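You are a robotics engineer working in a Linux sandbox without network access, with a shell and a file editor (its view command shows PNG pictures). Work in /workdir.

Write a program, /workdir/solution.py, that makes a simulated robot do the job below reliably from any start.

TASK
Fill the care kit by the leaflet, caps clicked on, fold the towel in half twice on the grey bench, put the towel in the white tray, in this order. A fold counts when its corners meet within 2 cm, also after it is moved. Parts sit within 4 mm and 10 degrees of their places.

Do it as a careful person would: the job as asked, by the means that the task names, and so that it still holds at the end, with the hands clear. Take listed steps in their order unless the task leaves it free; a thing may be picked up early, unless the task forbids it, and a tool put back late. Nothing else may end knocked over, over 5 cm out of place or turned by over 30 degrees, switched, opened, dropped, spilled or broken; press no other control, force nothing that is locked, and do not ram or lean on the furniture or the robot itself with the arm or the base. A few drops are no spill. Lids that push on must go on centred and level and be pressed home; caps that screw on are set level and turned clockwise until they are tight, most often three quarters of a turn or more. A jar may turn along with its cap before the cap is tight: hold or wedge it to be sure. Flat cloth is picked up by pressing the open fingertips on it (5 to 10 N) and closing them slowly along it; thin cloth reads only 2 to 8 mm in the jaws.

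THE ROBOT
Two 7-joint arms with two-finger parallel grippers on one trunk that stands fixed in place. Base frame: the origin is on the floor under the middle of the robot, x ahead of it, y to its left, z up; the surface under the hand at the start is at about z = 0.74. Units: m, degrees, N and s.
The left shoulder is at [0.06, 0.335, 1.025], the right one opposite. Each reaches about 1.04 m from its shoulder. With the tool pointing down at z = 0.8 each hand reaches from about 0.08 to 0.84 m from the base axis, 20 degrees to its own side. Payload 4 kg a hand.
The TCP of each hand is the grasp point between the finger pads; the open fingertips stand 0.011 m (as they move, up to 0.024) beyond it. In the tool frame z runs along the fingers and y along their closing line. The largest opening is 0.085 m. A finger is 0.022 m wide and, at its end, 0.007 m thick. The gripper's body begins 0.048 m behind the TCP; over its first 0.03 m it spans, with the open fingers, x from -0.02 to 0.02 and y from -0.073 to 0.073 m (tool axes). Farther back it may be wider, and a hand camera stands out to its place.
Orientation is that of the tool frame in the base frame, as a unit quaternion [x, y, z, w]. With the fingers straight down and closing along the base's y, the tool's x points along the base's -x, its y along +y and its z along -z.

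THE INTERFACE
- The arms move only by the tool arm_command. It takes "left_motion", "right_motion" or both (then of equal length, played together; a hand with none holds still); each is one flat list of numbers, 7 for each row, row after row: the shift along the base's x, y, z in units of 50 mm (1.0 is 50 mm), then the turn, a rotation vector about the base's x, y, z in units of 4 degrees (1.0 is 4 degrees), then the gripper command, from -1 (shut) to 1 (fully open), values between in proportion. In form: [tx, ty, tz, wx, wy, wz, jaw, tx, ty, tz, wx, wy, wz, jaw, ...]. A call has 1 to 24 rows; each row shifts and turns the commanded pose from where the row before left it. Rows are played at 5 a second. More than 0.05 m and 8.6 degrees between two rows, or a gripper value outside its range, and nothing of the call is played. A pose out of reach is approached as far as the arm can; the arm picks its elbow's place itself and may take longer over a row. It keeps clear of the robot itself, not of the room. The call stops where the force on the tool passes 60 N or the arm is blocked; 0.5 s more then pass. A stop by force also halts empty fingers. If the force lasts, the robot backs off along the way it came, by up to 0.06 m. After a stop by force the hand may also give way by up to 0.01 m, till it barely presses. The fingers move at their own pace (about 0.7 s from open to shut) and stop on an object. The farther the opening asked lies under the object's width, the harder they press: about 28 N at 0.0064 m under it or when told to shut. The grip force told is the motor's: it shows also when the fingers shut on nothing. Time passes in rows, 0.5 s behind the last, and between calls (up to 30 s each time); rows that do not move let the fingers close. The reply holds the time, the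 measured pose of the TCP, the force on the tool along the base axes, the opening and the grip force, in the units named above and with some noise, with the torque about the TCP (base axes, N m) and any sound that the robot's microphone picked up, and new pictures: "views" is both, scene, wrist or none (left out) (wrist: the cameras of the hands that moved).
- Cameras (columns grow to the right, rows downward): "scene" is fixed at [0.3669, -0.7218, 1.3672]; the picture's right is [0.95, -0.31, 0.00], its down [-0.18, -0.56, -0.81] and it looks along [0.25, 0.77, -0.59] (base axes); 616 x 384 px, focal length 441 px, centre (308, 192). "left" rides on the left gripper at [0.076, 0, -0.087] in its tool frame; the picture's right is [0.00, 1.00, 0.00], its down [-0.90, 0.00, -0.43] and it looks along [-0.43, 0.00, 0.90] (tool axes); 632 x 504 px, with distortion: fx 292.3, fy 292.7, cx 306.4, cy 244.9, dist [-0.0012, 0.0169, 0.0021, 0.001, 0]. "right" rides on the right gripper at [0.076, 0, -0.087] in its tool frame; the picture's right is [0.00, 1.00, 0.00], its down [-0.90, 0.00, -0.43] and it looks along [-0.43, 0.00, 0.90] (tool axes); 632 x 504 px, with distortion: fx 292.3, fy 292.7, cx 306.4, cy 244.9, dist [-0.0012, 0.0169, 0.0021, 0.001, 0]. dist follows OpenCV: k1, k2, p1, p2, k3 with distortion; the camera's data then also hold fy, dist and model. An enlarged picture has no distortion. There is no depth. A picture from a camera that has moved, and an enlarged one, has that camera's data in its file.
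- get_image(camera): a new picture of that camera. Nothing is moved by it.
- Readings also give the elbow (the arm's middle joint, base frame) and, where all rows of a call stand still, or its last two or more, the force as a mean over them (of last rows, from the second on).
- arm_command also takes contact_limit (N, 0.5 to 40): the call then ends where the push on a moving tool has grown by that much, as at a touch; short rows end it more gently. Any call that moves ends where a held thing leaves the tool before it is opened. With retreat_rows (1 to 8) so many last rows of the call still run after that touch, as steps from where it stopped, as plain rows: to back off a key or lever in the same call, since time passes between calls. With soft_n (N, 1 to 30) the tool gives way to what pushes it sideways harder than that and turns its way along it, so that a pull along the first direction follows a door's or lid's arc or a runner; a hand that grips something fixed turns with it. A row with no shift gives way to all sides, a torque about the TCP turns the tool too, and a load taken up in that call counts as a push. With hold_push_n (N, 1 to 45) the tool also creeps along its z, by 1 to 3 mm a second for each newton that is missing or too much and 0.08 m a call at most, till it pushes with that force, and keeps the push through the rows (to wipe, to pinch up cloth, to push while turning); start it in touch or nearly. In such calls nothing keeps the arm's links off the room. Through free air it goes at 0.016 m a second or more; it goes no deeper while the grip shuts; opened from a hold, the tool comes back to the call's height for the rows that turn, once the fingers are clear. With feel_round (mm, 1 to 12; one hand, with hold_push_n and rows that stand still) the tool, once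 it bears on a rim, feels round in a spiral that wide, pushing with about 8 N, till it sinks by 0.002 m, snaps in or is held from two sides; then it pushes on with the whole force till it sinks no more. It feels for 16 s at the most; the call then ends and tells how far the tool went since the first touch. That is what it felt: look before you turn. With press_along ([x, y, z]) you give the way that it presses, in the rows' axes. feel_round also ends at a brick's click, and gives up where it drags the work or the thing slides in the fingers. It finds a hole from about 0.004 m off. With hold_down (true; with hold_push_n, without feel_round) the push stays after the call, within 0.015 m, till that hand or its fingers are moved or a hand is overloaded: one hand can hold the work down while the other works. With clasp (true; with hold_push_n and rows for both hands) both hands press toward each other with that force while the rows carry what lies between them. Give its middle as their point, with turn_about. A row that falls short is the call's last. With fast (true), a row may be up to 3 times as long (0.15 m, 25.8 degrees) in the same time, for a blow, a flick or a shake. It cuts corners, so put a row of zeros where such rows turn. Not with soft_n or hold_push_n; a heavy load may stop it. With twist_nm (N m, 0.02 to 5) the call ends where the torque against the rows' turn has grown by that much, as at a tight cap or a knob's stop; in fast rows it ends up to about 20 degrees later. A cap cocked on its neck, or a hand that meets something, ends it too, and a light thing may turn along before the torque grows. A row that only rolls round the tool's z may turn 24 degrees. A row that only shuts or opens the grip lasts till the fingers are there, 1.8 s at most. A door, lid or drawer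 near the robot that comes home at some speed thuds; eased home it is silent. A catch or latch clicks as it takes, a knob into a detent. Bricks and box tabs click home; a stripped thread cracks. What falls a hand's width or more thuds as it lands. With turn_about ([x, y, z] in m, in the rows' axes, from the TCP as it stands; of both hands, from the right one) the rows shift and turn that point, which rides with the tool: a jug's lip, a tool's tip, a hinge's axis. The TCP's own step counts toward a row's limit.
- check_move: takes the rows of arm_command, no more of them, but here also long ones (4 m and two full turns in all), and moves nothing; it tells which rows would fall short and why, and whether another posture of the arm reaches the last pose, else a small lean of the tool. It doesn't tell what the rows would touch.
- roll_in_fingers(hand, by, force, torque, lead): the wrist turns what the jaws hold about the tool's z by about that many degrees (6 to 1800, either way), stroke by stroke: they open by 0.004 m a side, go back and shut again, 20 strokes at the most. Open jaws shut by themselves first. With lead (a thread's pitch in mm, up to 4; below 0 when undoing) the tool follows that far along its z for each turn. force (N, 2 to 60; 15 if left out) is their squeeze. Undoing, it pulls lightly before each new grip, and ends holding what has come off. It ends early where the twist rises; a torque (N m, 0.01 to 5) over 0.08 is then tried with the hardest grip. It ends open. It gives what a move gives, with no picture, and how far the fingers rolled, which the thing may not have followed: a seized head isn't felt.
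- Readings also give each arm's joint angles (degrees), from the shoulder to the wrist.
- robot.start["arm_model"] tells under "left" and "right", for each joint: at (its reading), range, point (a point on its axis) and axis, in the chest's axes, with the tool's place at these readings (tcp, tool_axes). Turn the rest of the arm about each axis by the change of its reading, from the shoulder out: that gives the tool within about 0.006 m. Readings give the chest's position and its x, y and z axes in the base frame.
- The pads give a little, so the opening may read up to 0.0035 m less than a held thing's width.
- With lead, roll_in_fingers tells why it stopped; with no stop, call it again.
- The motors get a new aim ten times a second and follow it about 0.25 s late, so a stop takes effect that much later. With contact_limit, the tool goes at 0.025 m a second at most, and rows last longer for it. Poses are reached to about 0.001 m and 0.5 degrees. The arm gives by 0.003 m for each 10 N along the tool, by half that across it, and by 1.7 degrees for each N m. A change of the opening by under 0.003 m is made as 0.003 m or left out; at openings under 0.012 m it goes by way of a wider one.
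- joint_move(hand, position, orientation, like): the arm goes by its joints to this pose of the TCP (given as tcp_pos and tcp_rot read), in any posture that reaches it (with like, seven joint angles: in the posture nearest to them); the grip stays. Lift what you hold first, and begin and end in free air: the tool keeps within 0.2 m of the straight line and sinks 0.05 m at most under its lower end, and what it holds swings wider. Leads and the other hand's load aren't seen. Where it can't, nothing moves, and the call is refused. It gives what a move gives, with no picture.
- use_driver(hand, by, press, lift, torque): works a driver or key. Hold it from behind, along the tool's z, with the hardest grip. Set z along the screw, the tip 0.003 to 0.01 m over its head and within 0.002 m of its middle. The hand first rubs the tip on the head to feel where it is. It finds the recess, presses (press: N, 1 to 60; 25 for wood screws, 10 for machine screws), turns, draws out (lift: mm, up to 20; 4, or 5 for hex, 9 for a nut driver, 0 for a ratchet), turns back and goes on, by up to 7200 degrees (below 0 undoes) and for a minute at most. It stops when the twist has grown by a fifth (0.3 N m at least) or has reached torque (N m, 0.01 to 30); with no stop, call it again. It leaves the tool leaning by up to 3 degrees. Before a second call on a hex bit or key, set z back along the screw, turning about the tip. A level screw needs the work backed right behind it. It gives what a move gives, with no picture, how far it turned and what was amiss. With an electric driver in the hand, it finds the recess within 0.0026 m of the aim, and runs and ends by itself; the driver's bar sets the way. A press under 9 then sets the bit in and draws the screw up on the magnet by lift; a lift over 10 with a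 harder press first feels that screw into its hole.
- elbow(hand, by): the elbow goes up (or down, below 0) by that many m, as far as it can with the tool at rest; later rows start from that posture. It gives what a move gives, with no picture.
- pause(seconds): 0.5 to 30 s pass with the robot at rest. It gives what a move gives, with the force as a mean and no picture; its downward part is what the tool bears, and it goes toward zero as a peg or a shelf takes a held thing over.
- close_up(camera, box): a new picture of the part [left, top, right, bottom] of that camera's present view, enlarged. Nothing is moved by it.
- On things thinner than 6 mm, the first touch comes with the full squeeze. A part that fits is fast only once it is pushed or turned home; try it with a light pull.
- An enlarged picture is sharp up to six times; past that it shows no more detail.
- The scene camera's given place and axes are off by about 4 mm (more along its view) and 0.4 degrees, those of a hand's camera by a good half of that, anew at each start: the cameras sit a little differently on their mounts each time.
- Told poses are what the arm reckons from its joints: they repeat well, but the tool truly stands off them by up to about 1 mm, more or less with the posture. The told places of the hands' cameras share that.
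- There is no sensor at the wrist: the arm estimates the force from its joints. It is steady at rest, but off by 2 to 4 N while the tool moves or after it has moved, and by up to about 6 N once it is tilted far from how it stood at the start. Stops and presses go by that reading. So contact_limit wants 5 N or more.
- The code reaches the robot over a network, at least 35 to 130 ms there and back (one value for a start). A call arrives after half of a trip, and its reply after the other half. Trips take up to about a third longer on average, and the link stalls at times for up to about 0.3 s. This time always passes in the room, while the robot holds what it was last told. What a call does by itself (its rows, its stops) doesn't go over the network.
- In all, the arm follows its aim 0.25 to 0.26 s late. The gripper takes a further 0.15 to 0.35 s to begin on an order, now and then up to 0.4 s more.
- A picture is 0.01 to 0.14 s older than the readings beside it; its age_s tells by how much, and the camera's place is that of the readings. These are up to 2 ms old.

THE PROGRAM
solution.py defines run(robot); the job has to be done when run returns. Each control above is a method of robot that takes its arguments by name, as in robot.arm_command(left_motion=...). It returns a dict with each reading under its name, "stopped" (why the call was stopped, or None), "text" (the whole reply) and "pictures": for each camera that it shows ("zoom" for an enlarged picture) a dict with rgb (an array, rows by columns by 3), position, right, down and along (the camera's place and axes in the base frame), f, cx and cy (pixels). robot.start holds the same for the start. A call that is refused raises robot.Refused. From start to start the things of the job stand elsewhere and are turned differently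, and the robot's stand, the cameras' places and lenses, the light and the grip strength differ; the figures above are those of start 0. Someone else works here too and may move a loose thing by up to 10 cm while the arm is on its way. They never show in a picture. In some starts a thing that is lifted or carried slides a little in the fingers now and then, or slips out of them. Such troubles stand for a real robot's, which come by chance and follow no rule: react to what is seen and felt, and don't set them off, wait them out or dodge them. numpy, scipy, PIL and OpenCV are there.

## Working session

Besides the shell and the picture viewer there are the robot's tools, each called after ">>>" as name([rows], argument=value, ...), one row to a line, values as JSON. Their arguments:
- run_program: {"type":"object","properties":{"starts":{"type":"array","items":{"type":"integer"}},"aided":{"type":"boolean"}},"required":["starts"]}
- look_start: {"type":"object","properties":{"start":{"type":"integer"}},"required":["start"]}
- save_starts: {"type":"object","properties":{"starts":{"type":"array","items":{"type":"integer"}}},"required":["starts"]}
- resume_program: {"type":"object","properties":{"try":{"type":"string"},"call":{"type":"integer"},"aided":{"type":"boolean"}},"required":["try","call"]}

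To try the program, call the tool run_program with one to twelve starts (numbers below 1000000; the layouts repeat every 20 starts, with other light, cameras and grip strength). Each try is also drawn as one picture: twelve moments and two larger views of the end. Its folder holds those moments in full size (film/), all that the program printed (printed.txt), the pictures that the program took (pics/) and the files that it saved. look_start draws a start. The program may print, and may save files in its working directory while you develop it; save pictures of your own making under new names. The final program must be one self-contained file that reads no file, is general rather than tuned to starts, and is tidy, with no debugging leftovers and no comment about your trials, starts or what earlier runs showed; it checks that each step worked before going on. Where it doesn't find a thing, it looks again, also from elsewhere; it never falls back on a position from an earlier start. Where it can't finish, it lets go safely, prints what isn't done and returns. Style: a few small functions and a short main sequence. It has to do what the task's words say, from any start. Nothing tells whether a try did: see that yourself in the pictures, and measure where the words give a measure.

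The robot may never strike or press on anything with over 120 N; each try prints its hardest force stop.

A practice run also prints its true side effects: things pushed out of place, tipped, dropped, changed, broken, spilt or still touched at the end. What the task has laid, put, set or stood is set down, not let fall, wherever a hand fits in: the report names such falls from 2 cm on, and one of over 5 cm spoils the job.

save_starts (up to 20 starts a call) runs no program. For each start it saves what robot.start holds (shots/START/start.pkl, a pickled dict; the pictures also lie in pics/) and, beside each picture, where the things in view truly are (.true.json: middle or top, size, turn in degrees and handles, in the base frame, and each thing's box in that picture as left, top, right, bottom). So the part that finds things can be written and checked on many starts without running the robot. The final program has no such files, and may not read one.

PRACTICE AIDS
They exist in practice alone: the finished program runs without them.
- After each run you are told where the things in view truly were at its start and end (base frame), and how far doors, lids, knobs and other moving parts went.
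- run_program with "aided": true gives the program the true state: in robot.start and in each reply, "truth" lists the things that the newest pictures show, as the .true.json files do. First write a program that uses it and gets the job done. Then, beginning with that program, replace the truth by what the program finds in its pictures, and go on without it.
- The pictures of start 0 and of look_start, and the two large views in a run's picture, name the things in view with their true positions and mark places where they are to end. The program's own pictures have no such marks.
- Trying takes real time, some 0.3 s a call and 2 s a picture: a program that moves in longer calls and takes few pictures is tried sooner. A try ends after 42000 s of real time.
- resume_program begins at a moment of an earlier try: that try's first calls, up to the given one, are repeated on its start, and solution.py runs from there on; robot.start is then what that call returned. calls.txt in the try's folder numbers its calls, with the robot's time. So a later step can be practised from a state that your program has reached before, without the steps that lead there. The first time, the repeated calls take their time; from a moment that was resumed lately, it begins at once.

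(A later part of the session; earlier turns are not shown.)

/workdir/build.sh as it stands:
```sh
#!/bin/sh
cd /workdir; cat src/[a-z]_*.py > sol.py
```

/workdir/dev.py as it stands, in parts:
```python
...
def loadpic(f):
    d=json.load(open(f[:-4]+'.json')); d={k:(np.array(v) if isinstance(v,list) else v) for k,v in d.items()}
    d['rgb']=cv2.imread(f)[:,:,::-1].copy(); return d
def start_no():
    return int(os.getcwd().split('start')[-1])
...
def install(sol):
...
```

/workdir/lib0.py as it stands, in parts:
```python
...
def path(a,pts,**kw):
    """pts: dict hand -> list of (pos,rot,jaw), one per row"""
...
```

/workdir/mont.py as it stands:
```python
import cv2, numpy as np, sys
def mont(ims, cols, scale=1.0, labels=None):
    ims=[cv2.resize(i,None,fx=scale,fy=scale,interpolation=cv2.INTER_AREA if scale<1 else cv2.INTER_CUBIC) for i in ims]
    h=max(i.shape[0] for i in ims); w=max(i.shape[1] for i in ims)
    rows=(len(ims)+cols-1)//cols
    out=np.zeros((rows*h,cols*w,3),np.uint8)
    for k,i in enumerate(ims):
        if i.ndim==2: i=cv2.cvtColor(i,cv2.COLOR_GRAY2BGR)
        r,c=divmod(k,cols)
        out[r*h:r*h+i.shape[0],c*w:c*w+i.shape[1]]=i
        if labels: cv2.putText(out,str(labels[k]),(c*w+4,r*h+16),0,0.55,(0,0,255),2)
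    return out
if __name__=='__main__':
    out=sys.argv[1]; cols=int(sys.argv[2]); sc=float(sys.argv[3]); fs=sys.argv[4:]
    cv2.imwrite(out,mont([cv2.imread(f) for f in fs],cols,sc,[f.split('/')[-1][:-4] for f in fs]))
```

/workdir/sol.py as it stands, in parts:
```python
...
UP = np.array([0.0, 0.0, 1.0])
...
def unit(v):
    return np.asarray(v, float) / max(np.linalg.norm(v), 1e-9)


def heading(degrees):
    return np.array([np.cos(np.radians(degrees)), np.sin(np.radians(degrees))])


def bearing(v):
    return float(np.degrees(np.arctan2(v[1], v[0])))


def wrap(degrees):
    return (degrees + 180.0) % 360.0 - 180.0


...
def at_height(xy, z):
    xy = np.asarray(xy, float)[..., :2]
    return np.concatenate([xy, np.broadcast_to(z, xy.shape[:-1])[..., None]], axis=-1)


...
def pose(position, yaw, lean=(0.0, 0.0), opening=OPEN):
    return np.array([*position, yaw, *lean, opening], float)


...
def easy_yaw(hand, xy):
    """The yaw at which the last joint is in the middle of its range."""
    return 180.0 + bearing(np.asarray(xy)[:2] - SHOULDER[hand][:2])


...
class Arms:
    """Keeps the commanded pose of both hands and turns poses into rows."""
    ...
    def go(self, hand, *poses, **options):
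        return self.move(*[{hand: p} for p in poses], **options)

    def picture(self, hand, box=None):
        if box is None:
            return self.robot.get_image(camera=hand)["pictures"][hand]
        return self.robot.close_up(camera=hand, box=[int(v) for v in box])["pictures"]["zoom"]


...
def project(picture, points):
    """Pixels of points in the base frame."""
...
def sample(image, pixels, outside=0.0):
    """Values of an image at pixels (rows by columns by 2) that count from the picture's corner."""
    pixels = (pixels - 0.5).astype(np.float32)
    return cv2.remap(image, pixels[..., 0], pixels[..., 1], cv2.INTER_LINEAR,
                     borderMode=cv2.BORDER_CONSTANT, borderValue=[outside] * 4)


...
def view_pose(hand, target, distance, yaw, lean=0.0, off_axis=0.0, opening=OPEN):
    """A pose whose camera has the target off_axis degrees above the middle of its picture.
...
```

View /workdir/viz/a.png

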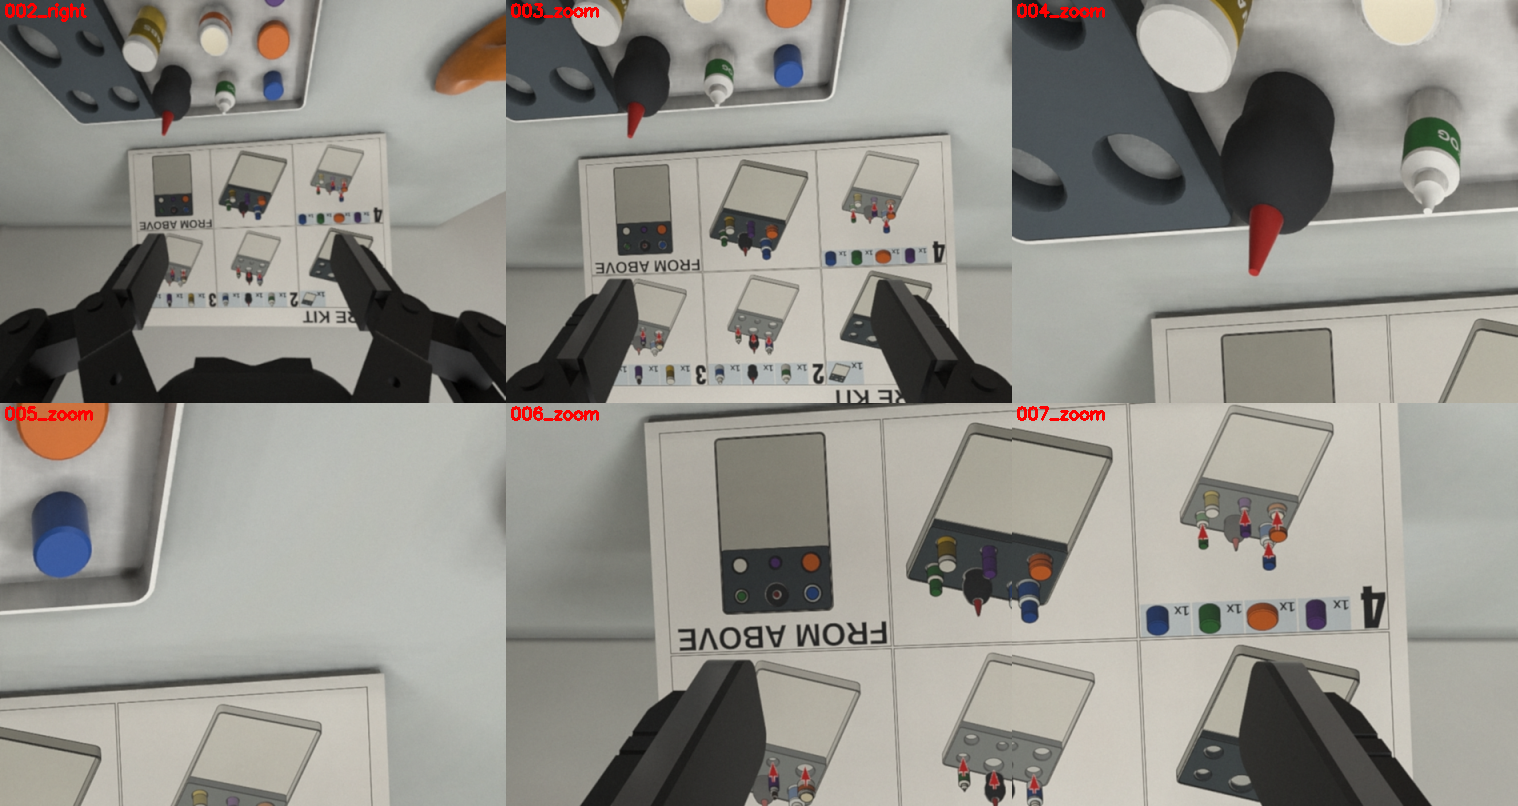

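```bash
cd /workdir && cp solution.py exp_towel1.py && cat > solution.py <<'EOF'
import sys; sys.path.insert(0,'/workdir')
import sol, dev, json
from sol import *
dev.install(sol)
def run(robot):
    arms=Arms(robot); s=dev.start_no()
    from truth import things
    import os
    T={t['name']:t for t in robot.start['truth'] if 'centre' in t}
    tray=T['white tray']; c=np.array(tray['centre']); c[2]=0.76; ty=tray['yaw']
    json.dump(robot.start['truth'],open('truth0.json','w'))
    e=easy_yaw('right',c)
    y0=e+wrap(ty-e)
    if abs(y0-e)>90: y0-=180*np.sign(y0-e)
    yaws=[y0-90,y0,y0+90]
    if arms.pose['right'][3]>180: yaws=yaws[::-1]
    for y in yaws:
        p=view_pose('right',c,0.26,y,9,16.5)
        arms.go('right',p,step=0.05,rest=1)
        pic=arms.picture('right')
        q=project(pic,at_height(c[:2]+0.098*heading(ty+90),0.76))
        arms.picture('right',[q[0]-125,max(q[1]-100,0),q[0]+125,max(q[1]-100,0)+200])
    # oblique views
    for y,tgt in ((yaws[2],(0,-0.06)),(yaws[1],(0,-0.06)),(yaws[0],(0,-0.06))):
        t=at_height(c[:2]+tgt[0]*heading(ty)+tgt[1]*heading(ty+90),0.775)
        p=view_pose('right',t,0.24,y,-28,0)
        why=arms.go('right',p,step=0.05,rest=1)
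        pic=arms.picture('right')
        q=project(pic,t)
        for dx in (-60,60):
            arms.picture('right',[q[0]+dx-90,q[1]-90,q[0]+dx+90,q[1]+54])
        arms.go('right',view_pose('right',c,0.3,y,9,16.5),step=0.05)
EOF
./build.sh
```

```text
(no output)
```

>>> run_program(starts=[4,9], aided=true)

```text
start 4: the program ran to its end; ended at 25 s after 24 calls; force stops 0; side effects: none; picture: runs/011_start4/film.png
truly, at the start (base frame, m): white tray middle [0.471, -0.333, 0.751], turned -21.0 degrees; lens mist bottle middle [0.529, -0.351, 0.781], turned -21.0 degrees; black dust blower middle [0.421, -0.312, 0.79], turned -21.0 degrees; anti-fog dropper middle [0.394, -0.365, 0.774], turned -21.0 degrees; seal grease pot middle [0.45, -0.387, 0.761], turned -21.0 degrees; purple lens brush middle [0.506, -0.409, 0.773], turned -21.0 degrees; yellow swab tube middle [0.479, -0.332, 0.775], turned -21.0 degrees; blue mist cap middle [0.369, -0.415, 0.756], turned -21.0 degrees; green dropper cap middle [0.494, -0.464, 0.754], turned -21.0 degrees; orange grease lid middle [0.412, -0.432, 0.749], turned -21.0 degrees; purple brush cap middle [0.456, -0.449, 0.757], turned -21.0 degrees; towel middle [0.496, 0.055, 0.766], its own corners [[0.594, 0.018, 0.742], [0.575, 0.106, 0.741], [0.416, 0.062, 0.742], [0.464, -0.017, 0.741]], 29% lying open; grey bench top [0.698, -0.286, 0.74], turned 90.0 degrees; white tray top [0.451, -0.384, 0.744], turned -21.0 degrees
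truly, at the end (base frame, m): white tray middle [0.471, -0.333, 0.751], turned -21.0 degrees; lens mist bottle middle [0.529, -0.351, 0.781], turned -21.0 degrees; black dust blower middle [0.421, -0.312, 0.79], turned -21.0 degrees; anti-fog dropper middle [0.394, -0.365, 0.774], turned -21.0 degrees; seal grease pot middle [0.45, -0.387, 0.761], turned -21.0 degrees; purple lens brush middle [0.506, -0.409, 0.773], turned -21.0 degrees; yellow swab tube middle [0.479, -0.332, 0.775], turned -21.0 degrees; blue mist cap middle [0.369, -0.415, 0.756], turned -21.0 degrees; green dropper cap middle [0.494, -0.464, 0.754], turned -21.0 degrees; orange grease lid middle [0.412, -0.432, 0.749], turned -21.0 degrees; purple brush cap middle [0.456, -0.449, 0.757], turned -21.0 degrees; towel middle [0.496, 0.055, 0.766], its own corners [[0.594, 0.018, 0.742], [0.575, 0.106, 0.741], [0.416, 0.062, 0.742], [0.464, -0.017, 0.741]], 29% lying open; grey bench top [0.698, -0.286, 0.74], turned 90.0 degrees; white tray top [0.451, -0.384, 0.744], turned -21.0 degrees; care kit leaflet middle [0.824, -0.148, 0.873], turned -85.0 degrees

start 9: the program ran to its end; ended at 28 s after 24 calls; force stops 0; side effects: none; picture: runs/011_start9/film.png
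truly, at the start (base frame, m): white tray middle [0.533, -0.183, 0.751], turned -176.0 degrees; lens mist bottle middle [0.473, -0.191, 0.781], turned -176.0 degrees; black dust blower middle [0.587, -0.182, 0.79], turned -176.0 degrees; anti-fog dropper middle [0.589, -0.121, 0.774], turned -176.0 degrees; seal grease pot middle [0.529, -0.125, 0.761], turned -176.0 degrees; purple lens brush middle [0.469, -0.129, 0.773], turned -176.0 degrees; yellow swab tube middle [0.526, -0.187, 0.775], turned -176.0 degrees; blue mist cap middle [0.592, -0.065, 0.756], turned -176.0 degrees; green dropper cap middle [0.458, -0.073, 0.754], turned -176.0 degrees; orange grease lid middle [0.545, -0.068, 0.749], turned -176.0 degrees; purple brush cap middle [0.498, -0.071, 0.757], turned -176.0 degrees; towel middle [0.571, 0.153, 0.77], its own corners [[0.656, 0.087, 0.745], [0.645, 0.192, 0.741], [0.493, 0.175, 0.742], [0.519, 0.091, 0.741]], 28% lying open; grey bench top [0.748, -0.236, 0.74], turned 90.0 degrees; white tray top [0.53, -0.128, 0.744], turned -176.0 degrees; care kit leaflet middle [0.868, -0.1, 0.873], turned -90.0 degrees
truly, at the end (base frame, m): white tray middle [0.533, -0.183, 0.751], turned -176.0 degrees; lens mist bottle middle [0.473, -0.191, 0.781], turned -176.0 degrees; black dust blower middle [0.587, -0.182, 0.79], turned -176.0 degrees; anti-fog dropper middle [0.589, -0.121, 0.774], turned -176.0 degrees; seal grease pot middle [0.529, -0.125, 0.761], turned -176.0 degrees; purple lens brush middle [0.469, -0.129, 0.773], turned -176.0 degrees; yellow swab tube middle [0.526, -0.187, 0.775], turned -176.0 degrees; blue mist cap middle [0.592, -0.065, 0.756], turned -176.0 degrees; green dropper cap middle [0.458, -0.073, 0.754],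 turned -176.0 degrees; orange grease lid middle [0.545, -0.068, 0.749], turned -176.0 degrees; purple brush cap middle [0.498, -0.071, 0.757], turned -176.0 degrees; towel middle [0.571, 0.153, 0.77], its own corners [[0.656, 0.087, 0.745], [0.645, 0.192, 0.741], [0.493, 0.175, 0.742], [0.519, 0.091, 0.741]], 28% lying open; grey bench top [0.748, -0.236, 0.74], turned 90.0 degrees; white tray top [0.53, -0.128, 0.744], turned -176.0 degrees; care kit leaflet middle [0.868, -0.1, 0.873], turned -90.0 degrees
```

```bash
cd /workdir && ls runs/011_start4/pics/*.png | tr '\n' ' '; python3 mont.py viz/a.png 3 0.8 runs/011_start4/pics/00[1-6]_*.png;  python3 mont.py viz/b.png 3 0.9 runs/011_start4/pics/00[89]_*.png runs/011_start4/pics/01[1245]_*.png
```

```text
runs/011_start4/pics/000_left.png runs/011_start4/pics/000_right.png runs/011_start4/pics/000_scene.png runs/011_start4/pics/002_right.png runs/011_start4/pics/003_zoom.png runs/011_start4/pics/006_right.png runs/011_start4/pics/007_zoom.png runs/011_start4/pics/009_right.png runs/011_start4/pics/010_zoom.png runs/011_start4/pics/013_right.png runs/011_start4/pics/014_zoom.png runs/011_start4/pics/015_zoom.png runs/011_start4/pics/019_right.png runs/011_start4/pics/020_zoom.png runs/011_start4/pics/021_zoom.png runs/011_start4/pics/025_right.png runs/011_start4/pics/026_zoom.png runs/011_start4/pics/027_zoom.png 
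```

View /workdir/viz/a.png

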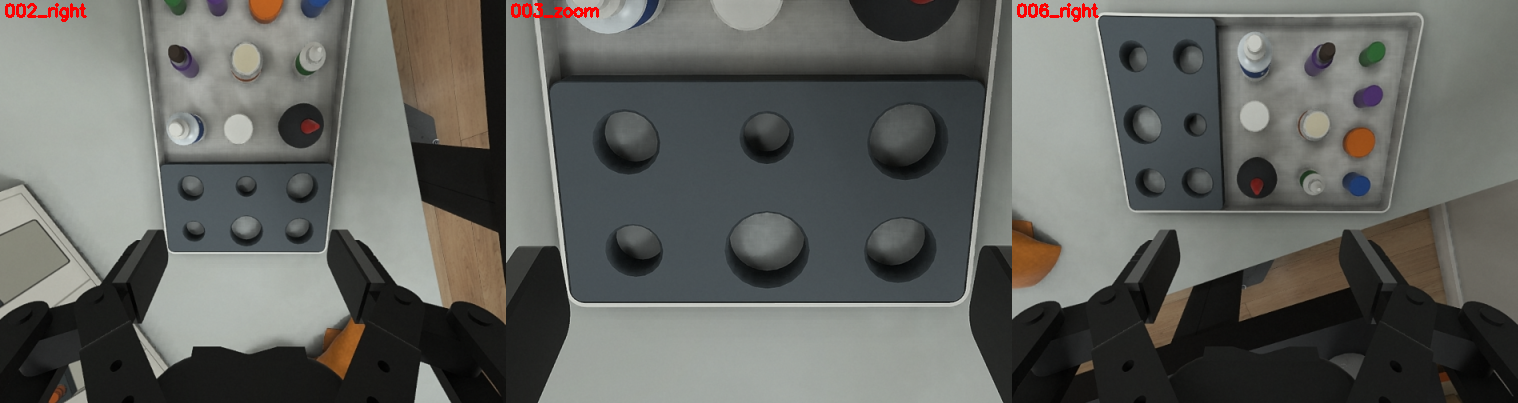

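View /workdir/viz/b.png

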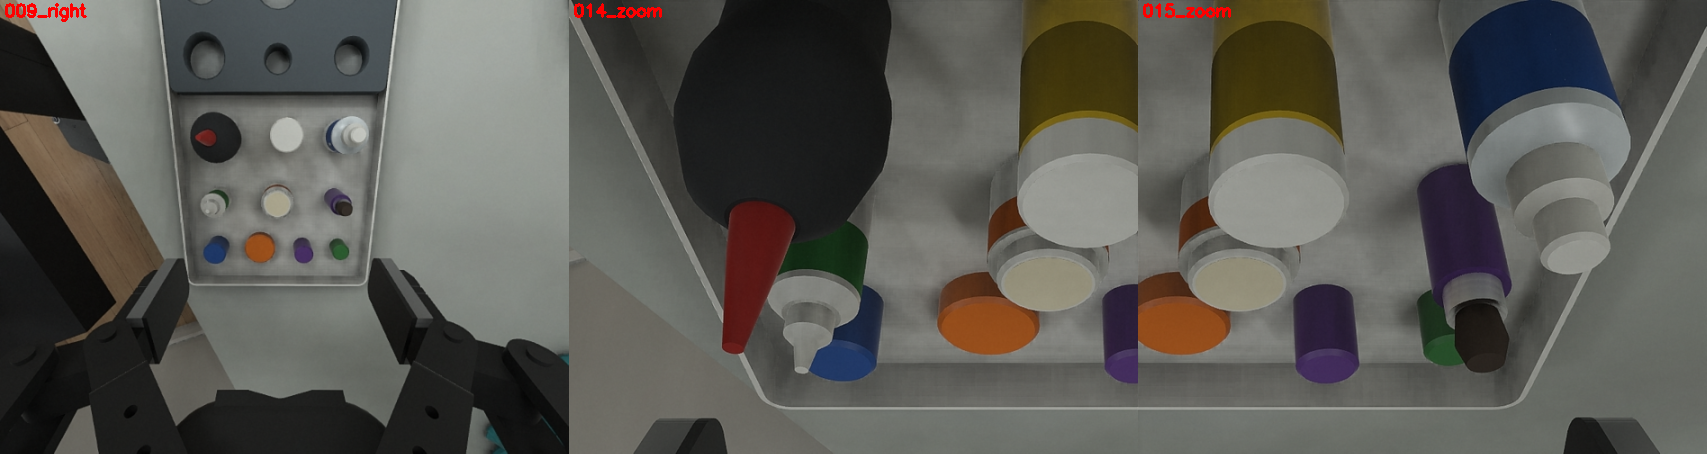

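```bash
cd /workdir && python3 mont.py viz/b.png 3 0.9 runs/011_start4/pics/02[0167]_*.png runs/011_start9/pics/*zoom.png; python3 - <<'EOF'
import glob,cv2
from mont import mont
fs=sorted(glob.glob('runs/011_start9/pics/*zoom.png'))
print(fs)
fs=['runs/011_start4/pics/020_zoom.png','runs/011_start4/pics/021_zoom.png','runs/011_start4/pics/026_zoom.png','runs/011_start4/pics/027_zoom.png',fs[1],fs[5]]
cv2.imwrite('viz/b.png',mont([cv2.imread(f) for f in fs],3,0.9,[f[-14:] for f in fs]))
EOF
```

```text
['runs/011_start9/pics/003_zoom.png', 'runs/011_start9/pics/007_zoom.png', 'runs/011_start9/pics/010_zoom.png', 'runs/011_start9/pics/014_zoom.png', 'runs/011_start9/pics/015_zoom.png', 'runs/011_start9/pics/020_zoom.png', 'runs/011_start9/pics/021_zoom.png', 'runs/011_start9/pics/026_zoom.png', 'runs/011_start9/pics/027_zoom.png']
```

View /workdir/viz/b.png

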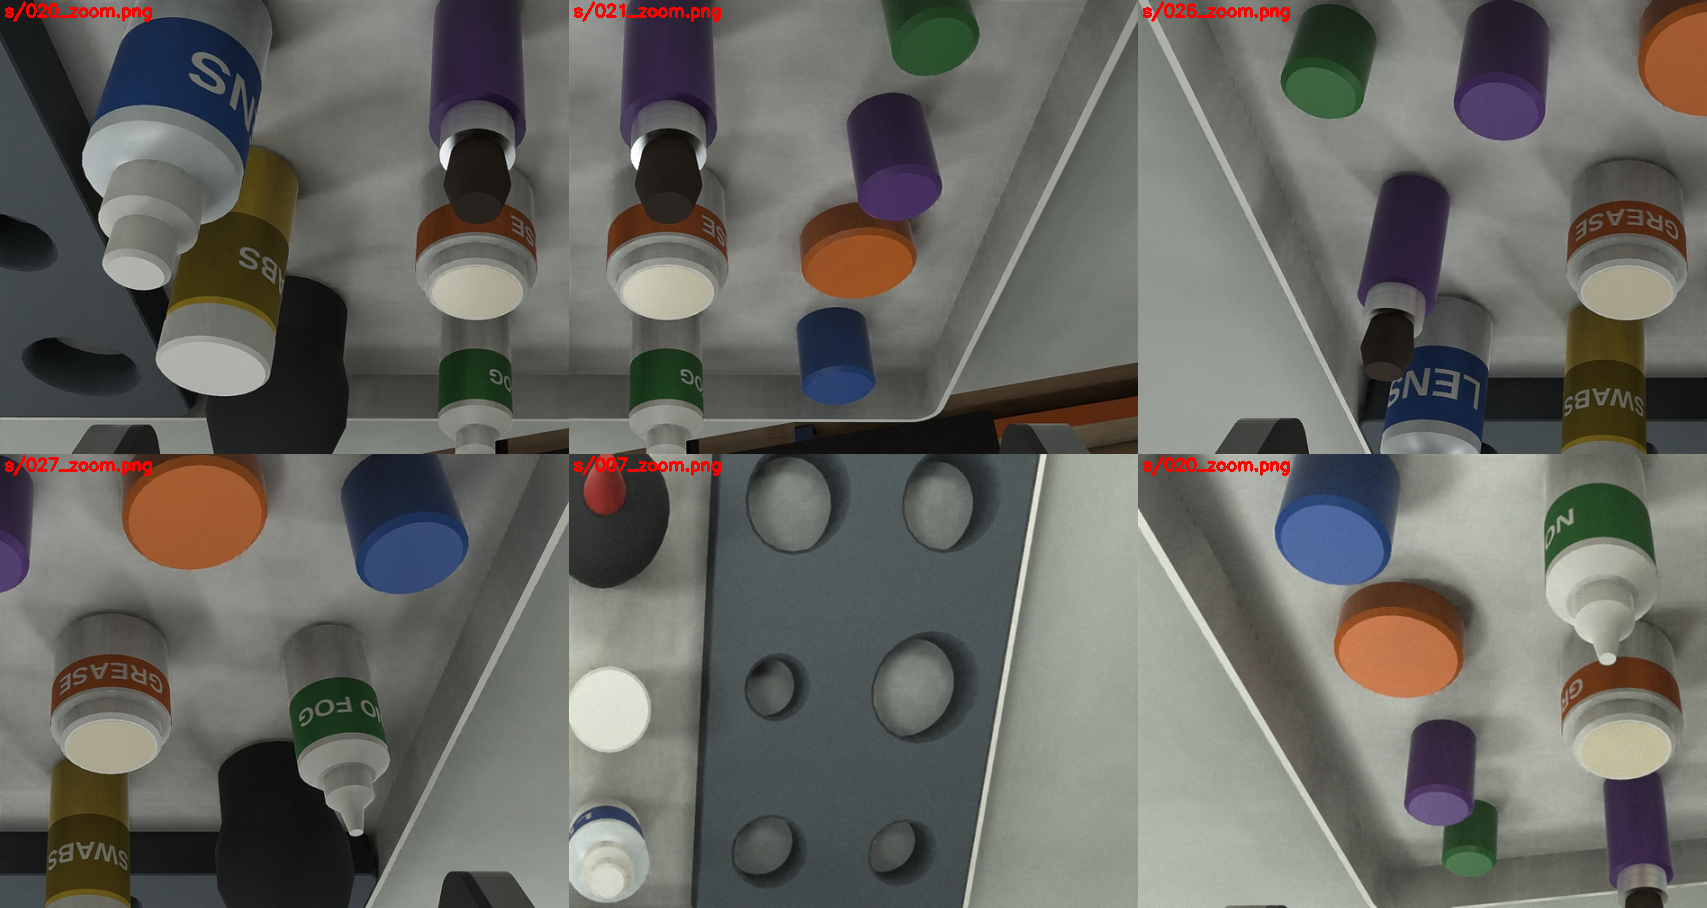

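```bash
cd /workdir && cat > m1.py <<'EOF'
import json,glob,numpy as np,cv2,dev
from sol import *
from mont import mont
def tray(run):
    t=[x for x in json.load(open(run+'/truth0.json')) if x['name']=='white tray' and 'centre' in x][0]
    return np.array(t['centre'][:2]),t['yaw']
def rect(pic,c,yaw,z,xs,ys):
    X,Y=np.meshgrid(xs,ys)
    P=at_height(c+X[...,None]*heading(yaw)+Y[...,None]*heading(yaw+90),z)
    return sample(pic['rgb'],project(pic,P))
if __name__=='__main__':
    ims=[]
    for run in ('runs/011_start4','runs/011_start9'):
        c,yaw=tray(run)
        for f in sorted(glob.glob(run+'/pics/*zoom.png'))[:3]:
            im=rect(dev.loadpic(f),c,yaw,0.762,np.arange(-.11,.11,.0004),np.arange(.165,.03,-.0004))[:,:,::-1].copy()
            for x in range(-100,101,20): cv2.line(im,(int((x+110)/.4),0),(int((x+110)/.4),6),(0,0,255))
            for y in range(40,161,20): cv2.line(im,(0,int((165-y)/.4)),(6,int((165-y)/.4)),(0,0,255))
            ims.append(im)
    cv2.imwrite('viz/a.png',mont(ims,3))
EOF
python3 m1.py; cat runs/011_start4/pics/003_zoom.json; echo; cat runs/011_start4/pics/002_right.json; echo; head -12 runs/011_start4/calls.txt | cut -c1-200
```

```text
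{"position": [0.4697, -0.3311, 1.0198], "right": [-0.9332, 0.3593, -0.0005], "down": [0.3446, 0.8952, 0.2827], "along": [0.1021, 0.2637, -0.9592], "f": 738.4, "cx": 322.4, "cy": 202.1, "age_s": 0.046}
{"position": [0.4698, -0.331, 1.0198], "right": [-0.9334, 0.359, -0.0005], "down": [0.3443, 0.8953, 0.2825], "along": [0.102, 0.2636, -0.9593], "f": 292.3, "cx": 306.4, "cy": 244.9, "fy": 292.7, "dist": [-0.0012, 0.0169, 0.0021, 0.001, 0], "model": "radial", "age_s": 0.043}
1 2.8 s arm_command
2 2.8 s get_image
3 2.9 s close_up
4 6.3 s arm_command
5 6.4 s get_image
6 6.5 s close_up
7 9.9 s arm_command
8 9.9 s get_image
9 10.0 s close_up
10 11.8 s arm_command
11 12.0 s get_image
12 12.0 s close_up
```

View /workdir/viz/a.png

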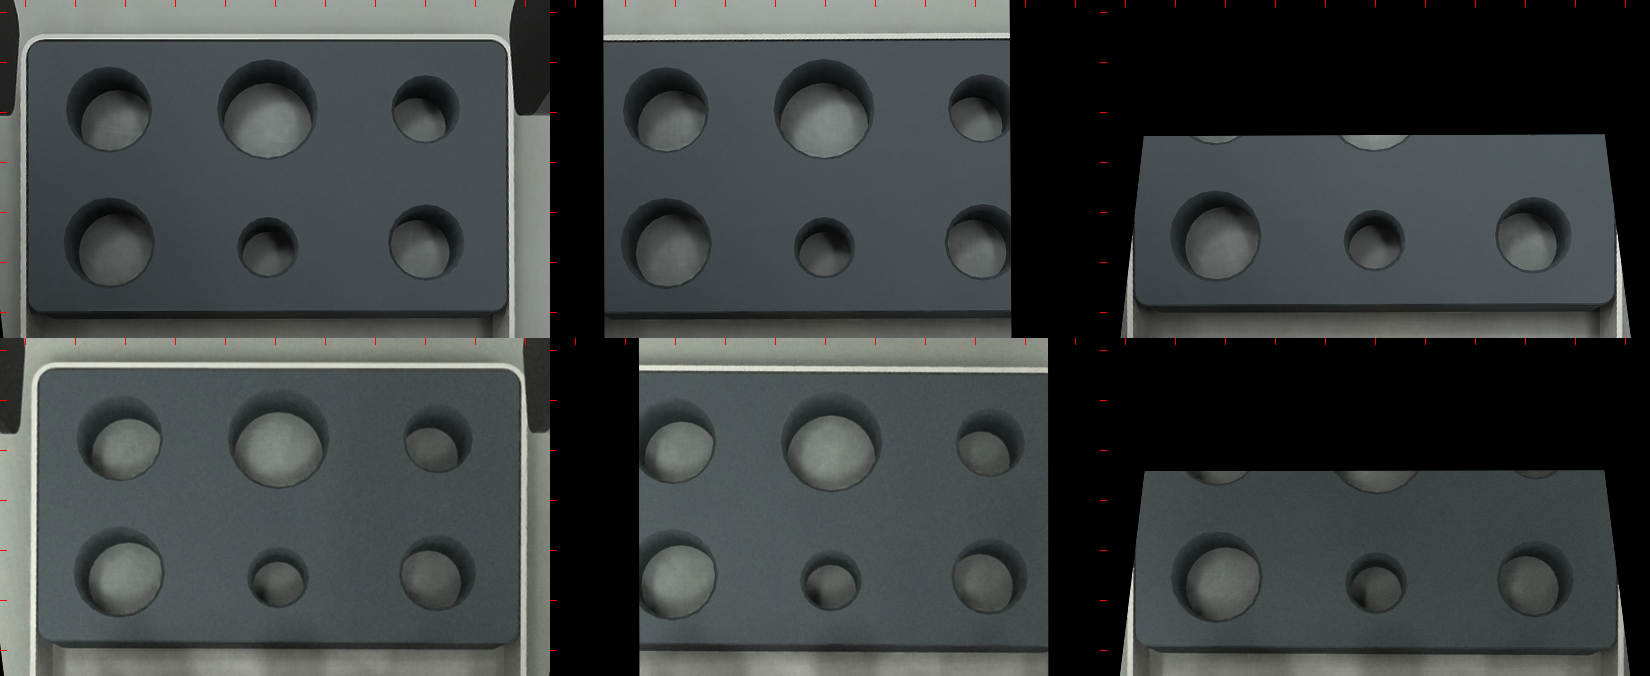

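```bash
cd /workdir && cat > m2.py <<'EOF'
import json,glob,numpy as np,cv2,dev,pickle
from sol import *
from m1 import tray
def corrected(pic,m):
    axes=np.array([pic['right'],pic['down'],pic['along']])
    new=Rotation.from_rotvec(m[3:]).as_matrix().T@axes
    return dict(pic,position=pic['position']+m[:3]@axes,right=new[0],down=new[1],along=new[2])
def world(t,P):
    return at_height(t[:2]+P[...,:1]*heading(t[2])+P[...,1:2]*heading(t[2]+90),P[...,2])
H0=np.array([[-63,122,16],[0,122,19],[63,122,13],[-63,68,17],[0,66,11],[63,68,14]])/1000
def model(g,cam):
    # g: foam half width, foam y0, foam y1, hole z, holes(18), rim far inner; returns points, normals(dark->bright), keep
    P=[];N=[];K=[]
    u=np.linspace(0,1,24)
    for s in(-1,1):
        P+=[[s*g[0],0.05+0.09*v,.762] for v in u];N+=[[s,0,0]]*24;K+=[True]*24
    P+=[[-.085+.17*v,g[2],.762] for v in u];N+=[[0,1,0]]*24;K+=[True]*24
    P+=[[-.085+.17*v,g[1],.744] for v in u];N+=[[0,-1,0]]*24;K+=[cam[1]<g[1]-.01]*24
    P+=[[-.085+.17*v,g[1],g[22]] for v in u];N+=[[0,-1,0]]*24;K+=[cam[1]>g[1]+.01]*24
    for h in g[4:22].reshape(6,3):
        for a in np.arange(0,360,10):
            d=heading(a); p=h[:2]+h[2]*d
            P.append([*p,g[3]]);N.append([*-d,0]);K.append(unit(cam[:2]-p)@d>0.35)
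    return np.array(P),np.array(N,float),np.array(K)
def measure(pic,P,N,reach):
    img=cv2.GaussianBlur(pic['rgb'].astype(np.float32).mean(axis=2),(0,0),0.7)
    s=np.linspace(-reach,reach,41)
    px=project(pic,P[:,None]+s[:,None]*N[:,None])
    v=sample(img,px,np.nan); d=np.gradient(v,axis=1)
    ok=~np.isnan(d).any(axis=1); d=np.nan_to_num(d)
    k=d.argmax(axis=1); w=np.clip(d-0.5*d.max(axis=1,keepdims=True),0,None)*(np.abs(np.arange(41)-k[:,None])*reach/20<0.0012)
    off=(w*s).sum(1)/(w.sum(1)+1e-9)
    ok&=(k>1)&(k<39)&(v[:,-1]-v[:,0]>8)
    Q=P+off[:,None]*N; q=project(pic,Q); T=np.cross(N,UP)
    t=project(pic,Q+1e-3*T)-q; n=np.stack([-t[:,1],t[:,0]],1); n/=np.linalg.norm(n,axis=1,keepdims=True)
    scale=np.linalg.norm(Q-pic['position'],axis=1)/pic['f']
    return q,n*scale[:,None],ok
if __name__=='__main__':
  out={}
  for run in ('runs/011_start4','runs/011_start9'):
    c,yaw=tray(run)
    pics=[dev.loadpic(f) for f in sorted(glob.glob(run+'/pics/*.png'))[3:] if 'scene' not in f and 'left' not in f]
    pics=[p for p in pics if 'dist' in p]+[p for p in pics if 'dist' not in p][:3]
    x=np.r_[np.zeros(6),c,yaw,[.0975,.041,.1525,.760],H0.ravel(),.762]
    for it,reach in enumerate((.006,.004,.002,.0015,.0015)):
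        obs=[]
        for p in pics:
            pc=corrected(p,x[:6]); d=pc['position'][:2]-x[6:8]; cam=np.array([d@heading(x[8]),d@heading(x[8]+90)])
            P,N,K=model(x[9:],cam); Pw=world(x[6:9],P); Nw=world(np.r_[0,0,x[8]],N)
            q,n,ok=measure(pc,Pw,Nw,reach); ok&=K
            if 'dist' in p: ok&=q[:,1]<285
            obs.append((q,n,ok))
        free=np.arange(9) if it<2 else np.array([k for k in range(len(x)) if k!=11])
        def res(y):
            z=x.copy(); z[free]=y
            P=world(z[6:9],model(z[9:],np.zeros(2))[0])
            return np.concatenate([((project(corrected(p,z[:6]),P)-q)*n).sum(1)[ok] for p,(q,n,ok) in zip(pics,obs)]+[z[:3]*0.1,z[3:6]*0.05,[(z[9]-.0975)*0.0]])*1000
        r=least_squares(res,x[free],loss='cauchy',f_scale=0.2,x_scale=[1 if k==8 else .01 for k in free]); x[free]=r.x
        print(it,len(r.fun),np.median(np.abs(r.fun)).round(3))
    print('mount',(x[:3]*1000).round(2),np.degrees(x[3:6]).round(2),'tray',x[6:9].round(4),c,yaw)
    print('foam',(x[9:13]*1000).round(2),x[-1].round(4)); print((x[13:31].reshape(6,3)*1000).round(2))
    out[run]=x
  pickle.dump(out,open('cal011.pkl','wb'))
EOF
time python3 m2.py
```

```text
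0 813 0.782
1 704 0.393
2 588 0.105
3 802 0.108
4 849 0.108
mount [-0.97  0.87 -1.31] [-0.19 -0.07 -0.12] tray [  0.4695  -0.333  -20.7379] [ 0.471 -0.333] -21.0
foam [ 97.09  42.41 152.5  761.  ] 0.7622
[[-6.3870e+01  1.2431e+02  1.6050e+01]
 [-6.0000e-02  1.2367e+02  1.8430e+01]
 [ 6.3500e+01  1.2376e+02  1.2130e+01]
 [-6.4020e+01  7.0690e+01  1.7180e+01]
 [-8.0000e-02  6.8180e+01  1.0730e+01]
 [ 6.3590e+01  7.0080e+01  1.3620e+01]]
0 724 0.347
1 701 0.323
2 596 0.124
3 764 0.154
4 741 0.156
mount [-0.18 -1.25 -2.36] [-0.13 -0.    0.45] tray [   0.5327   -0.1838 -176.7183] [ 0.533 -0.183] -176.0
foam [ 97.58  41.95 152.5  760.69] 0.7606
[[-6.4110000e+01  1.2422000e+02  1.5940000e+01]
 [ 1.2000000e-01  1.2358000e+02  1.8320000e+01]
 [ 3.7382610e+04  1.3782548e+05 -9.2552590e+04]
 [-6.4440000e+01  7.0280000e+01  1.7210000e+01]
 [-4.3000000e-01  5.3280000e+01  2.6050000e+01]
 [ 6.4520000e+01  7.0500000e+01  1.4270000e+01]]
real	0m21.098s
user	0m34.879s
sys	0m0.213s
```

```bash
cd /workdir && cat > m3.py <<'EOF'
import json,glob,numpy as np,cv2,dev,pickle
from sol import *
from m2 import corrected,world
from mont import mont
cal=pickle.load(open('cal011.pkl','rb'))
PL={'bottle':(60,4,74),'blower':(-54,2,92),'dropper':(-60,-58,60),'pot':(0,-58,34),'brush':(60,-58,58),'swab':(7,4,62),'bluecap':(-66,-114,24),'green':(68,-114,20),'lid':(-19,-114,11),'purple':(28,-114,26)}
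ims=[]
for name,(x,y,h) in PL.items():
    rs=np.arange(0,24,.2)/1000; zs=np.arange(95,-2,-.2)/1000
    acc=np.zeros((len(zs),len(rs))); cnt=np.zeros_like(acc)+1e-6
    for run,xx in cal.items():
        c=world(xx[6:9],np.array([x,y,744])/1000)
        for f in sorted(glob.glob(run+'/pics/*.png'))[3:]:
            p=corrected(dev.loadpic(f),xx[:6])
            img=cv2.GaussianBlur(np.sqrt(p['rgb'].astype(np.float32)),(0,0),0.8)
            b=bearing(p['position']-c)
            R,Z=np.meshgrid(rs,zs)
            g=0;n=0
            for a in range(-80,81,16):
                P=c+np.concatenate([R[...,None]*heading(b+a),Z[...,None]],-1)
                d=at_height(heading(b+a),0.)*0.0004
                v=sample(img,project(p,P+d),np.nan)-sample(img,project(p,P-d),np.nan)
                ok=~np.isnan(v[...,0]); g=g+np.nan_to_num(v); n=n+ok
            m=n>=9
            acc+=m*np.sqrt(np.linalg.norm(g,axis=-1)/np.maximum(n,1)); cnt+=m
    im=acc/cnt; im=np.clip((im-np.percentile(im,50))/(im.max()-np.percentile(im,50)),0,1)
    im=cv2.applyColorMap((im*255).astype(np.uint8),cv2.COLORMAP_INFERNO)
    im=cv2.resize(im,None,fx=1.5,fy=1.5)
    for z in range(0,95,10): cv2.line(im,(0,int((95-z)*7.5)),(8,int((95-z)*7.5)),(0,255,0)); cv2.putText(im,str(z),(155,int((95-z)*7.5)+4),0,.4,(0,255,0))
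    for r in range(0,24,5): cv2.line(im,(int(r*7.5),715),(int(r*7.5),727),(0,255,0))
    ims.append(im)
cv2.imwrite('viz/a.png',mont(ims,10,1,list(PL)))
EOF
time python3 m3.py
```

```text
real	0m20.341s
user	0m19.796s
sys	0m0.389s
```

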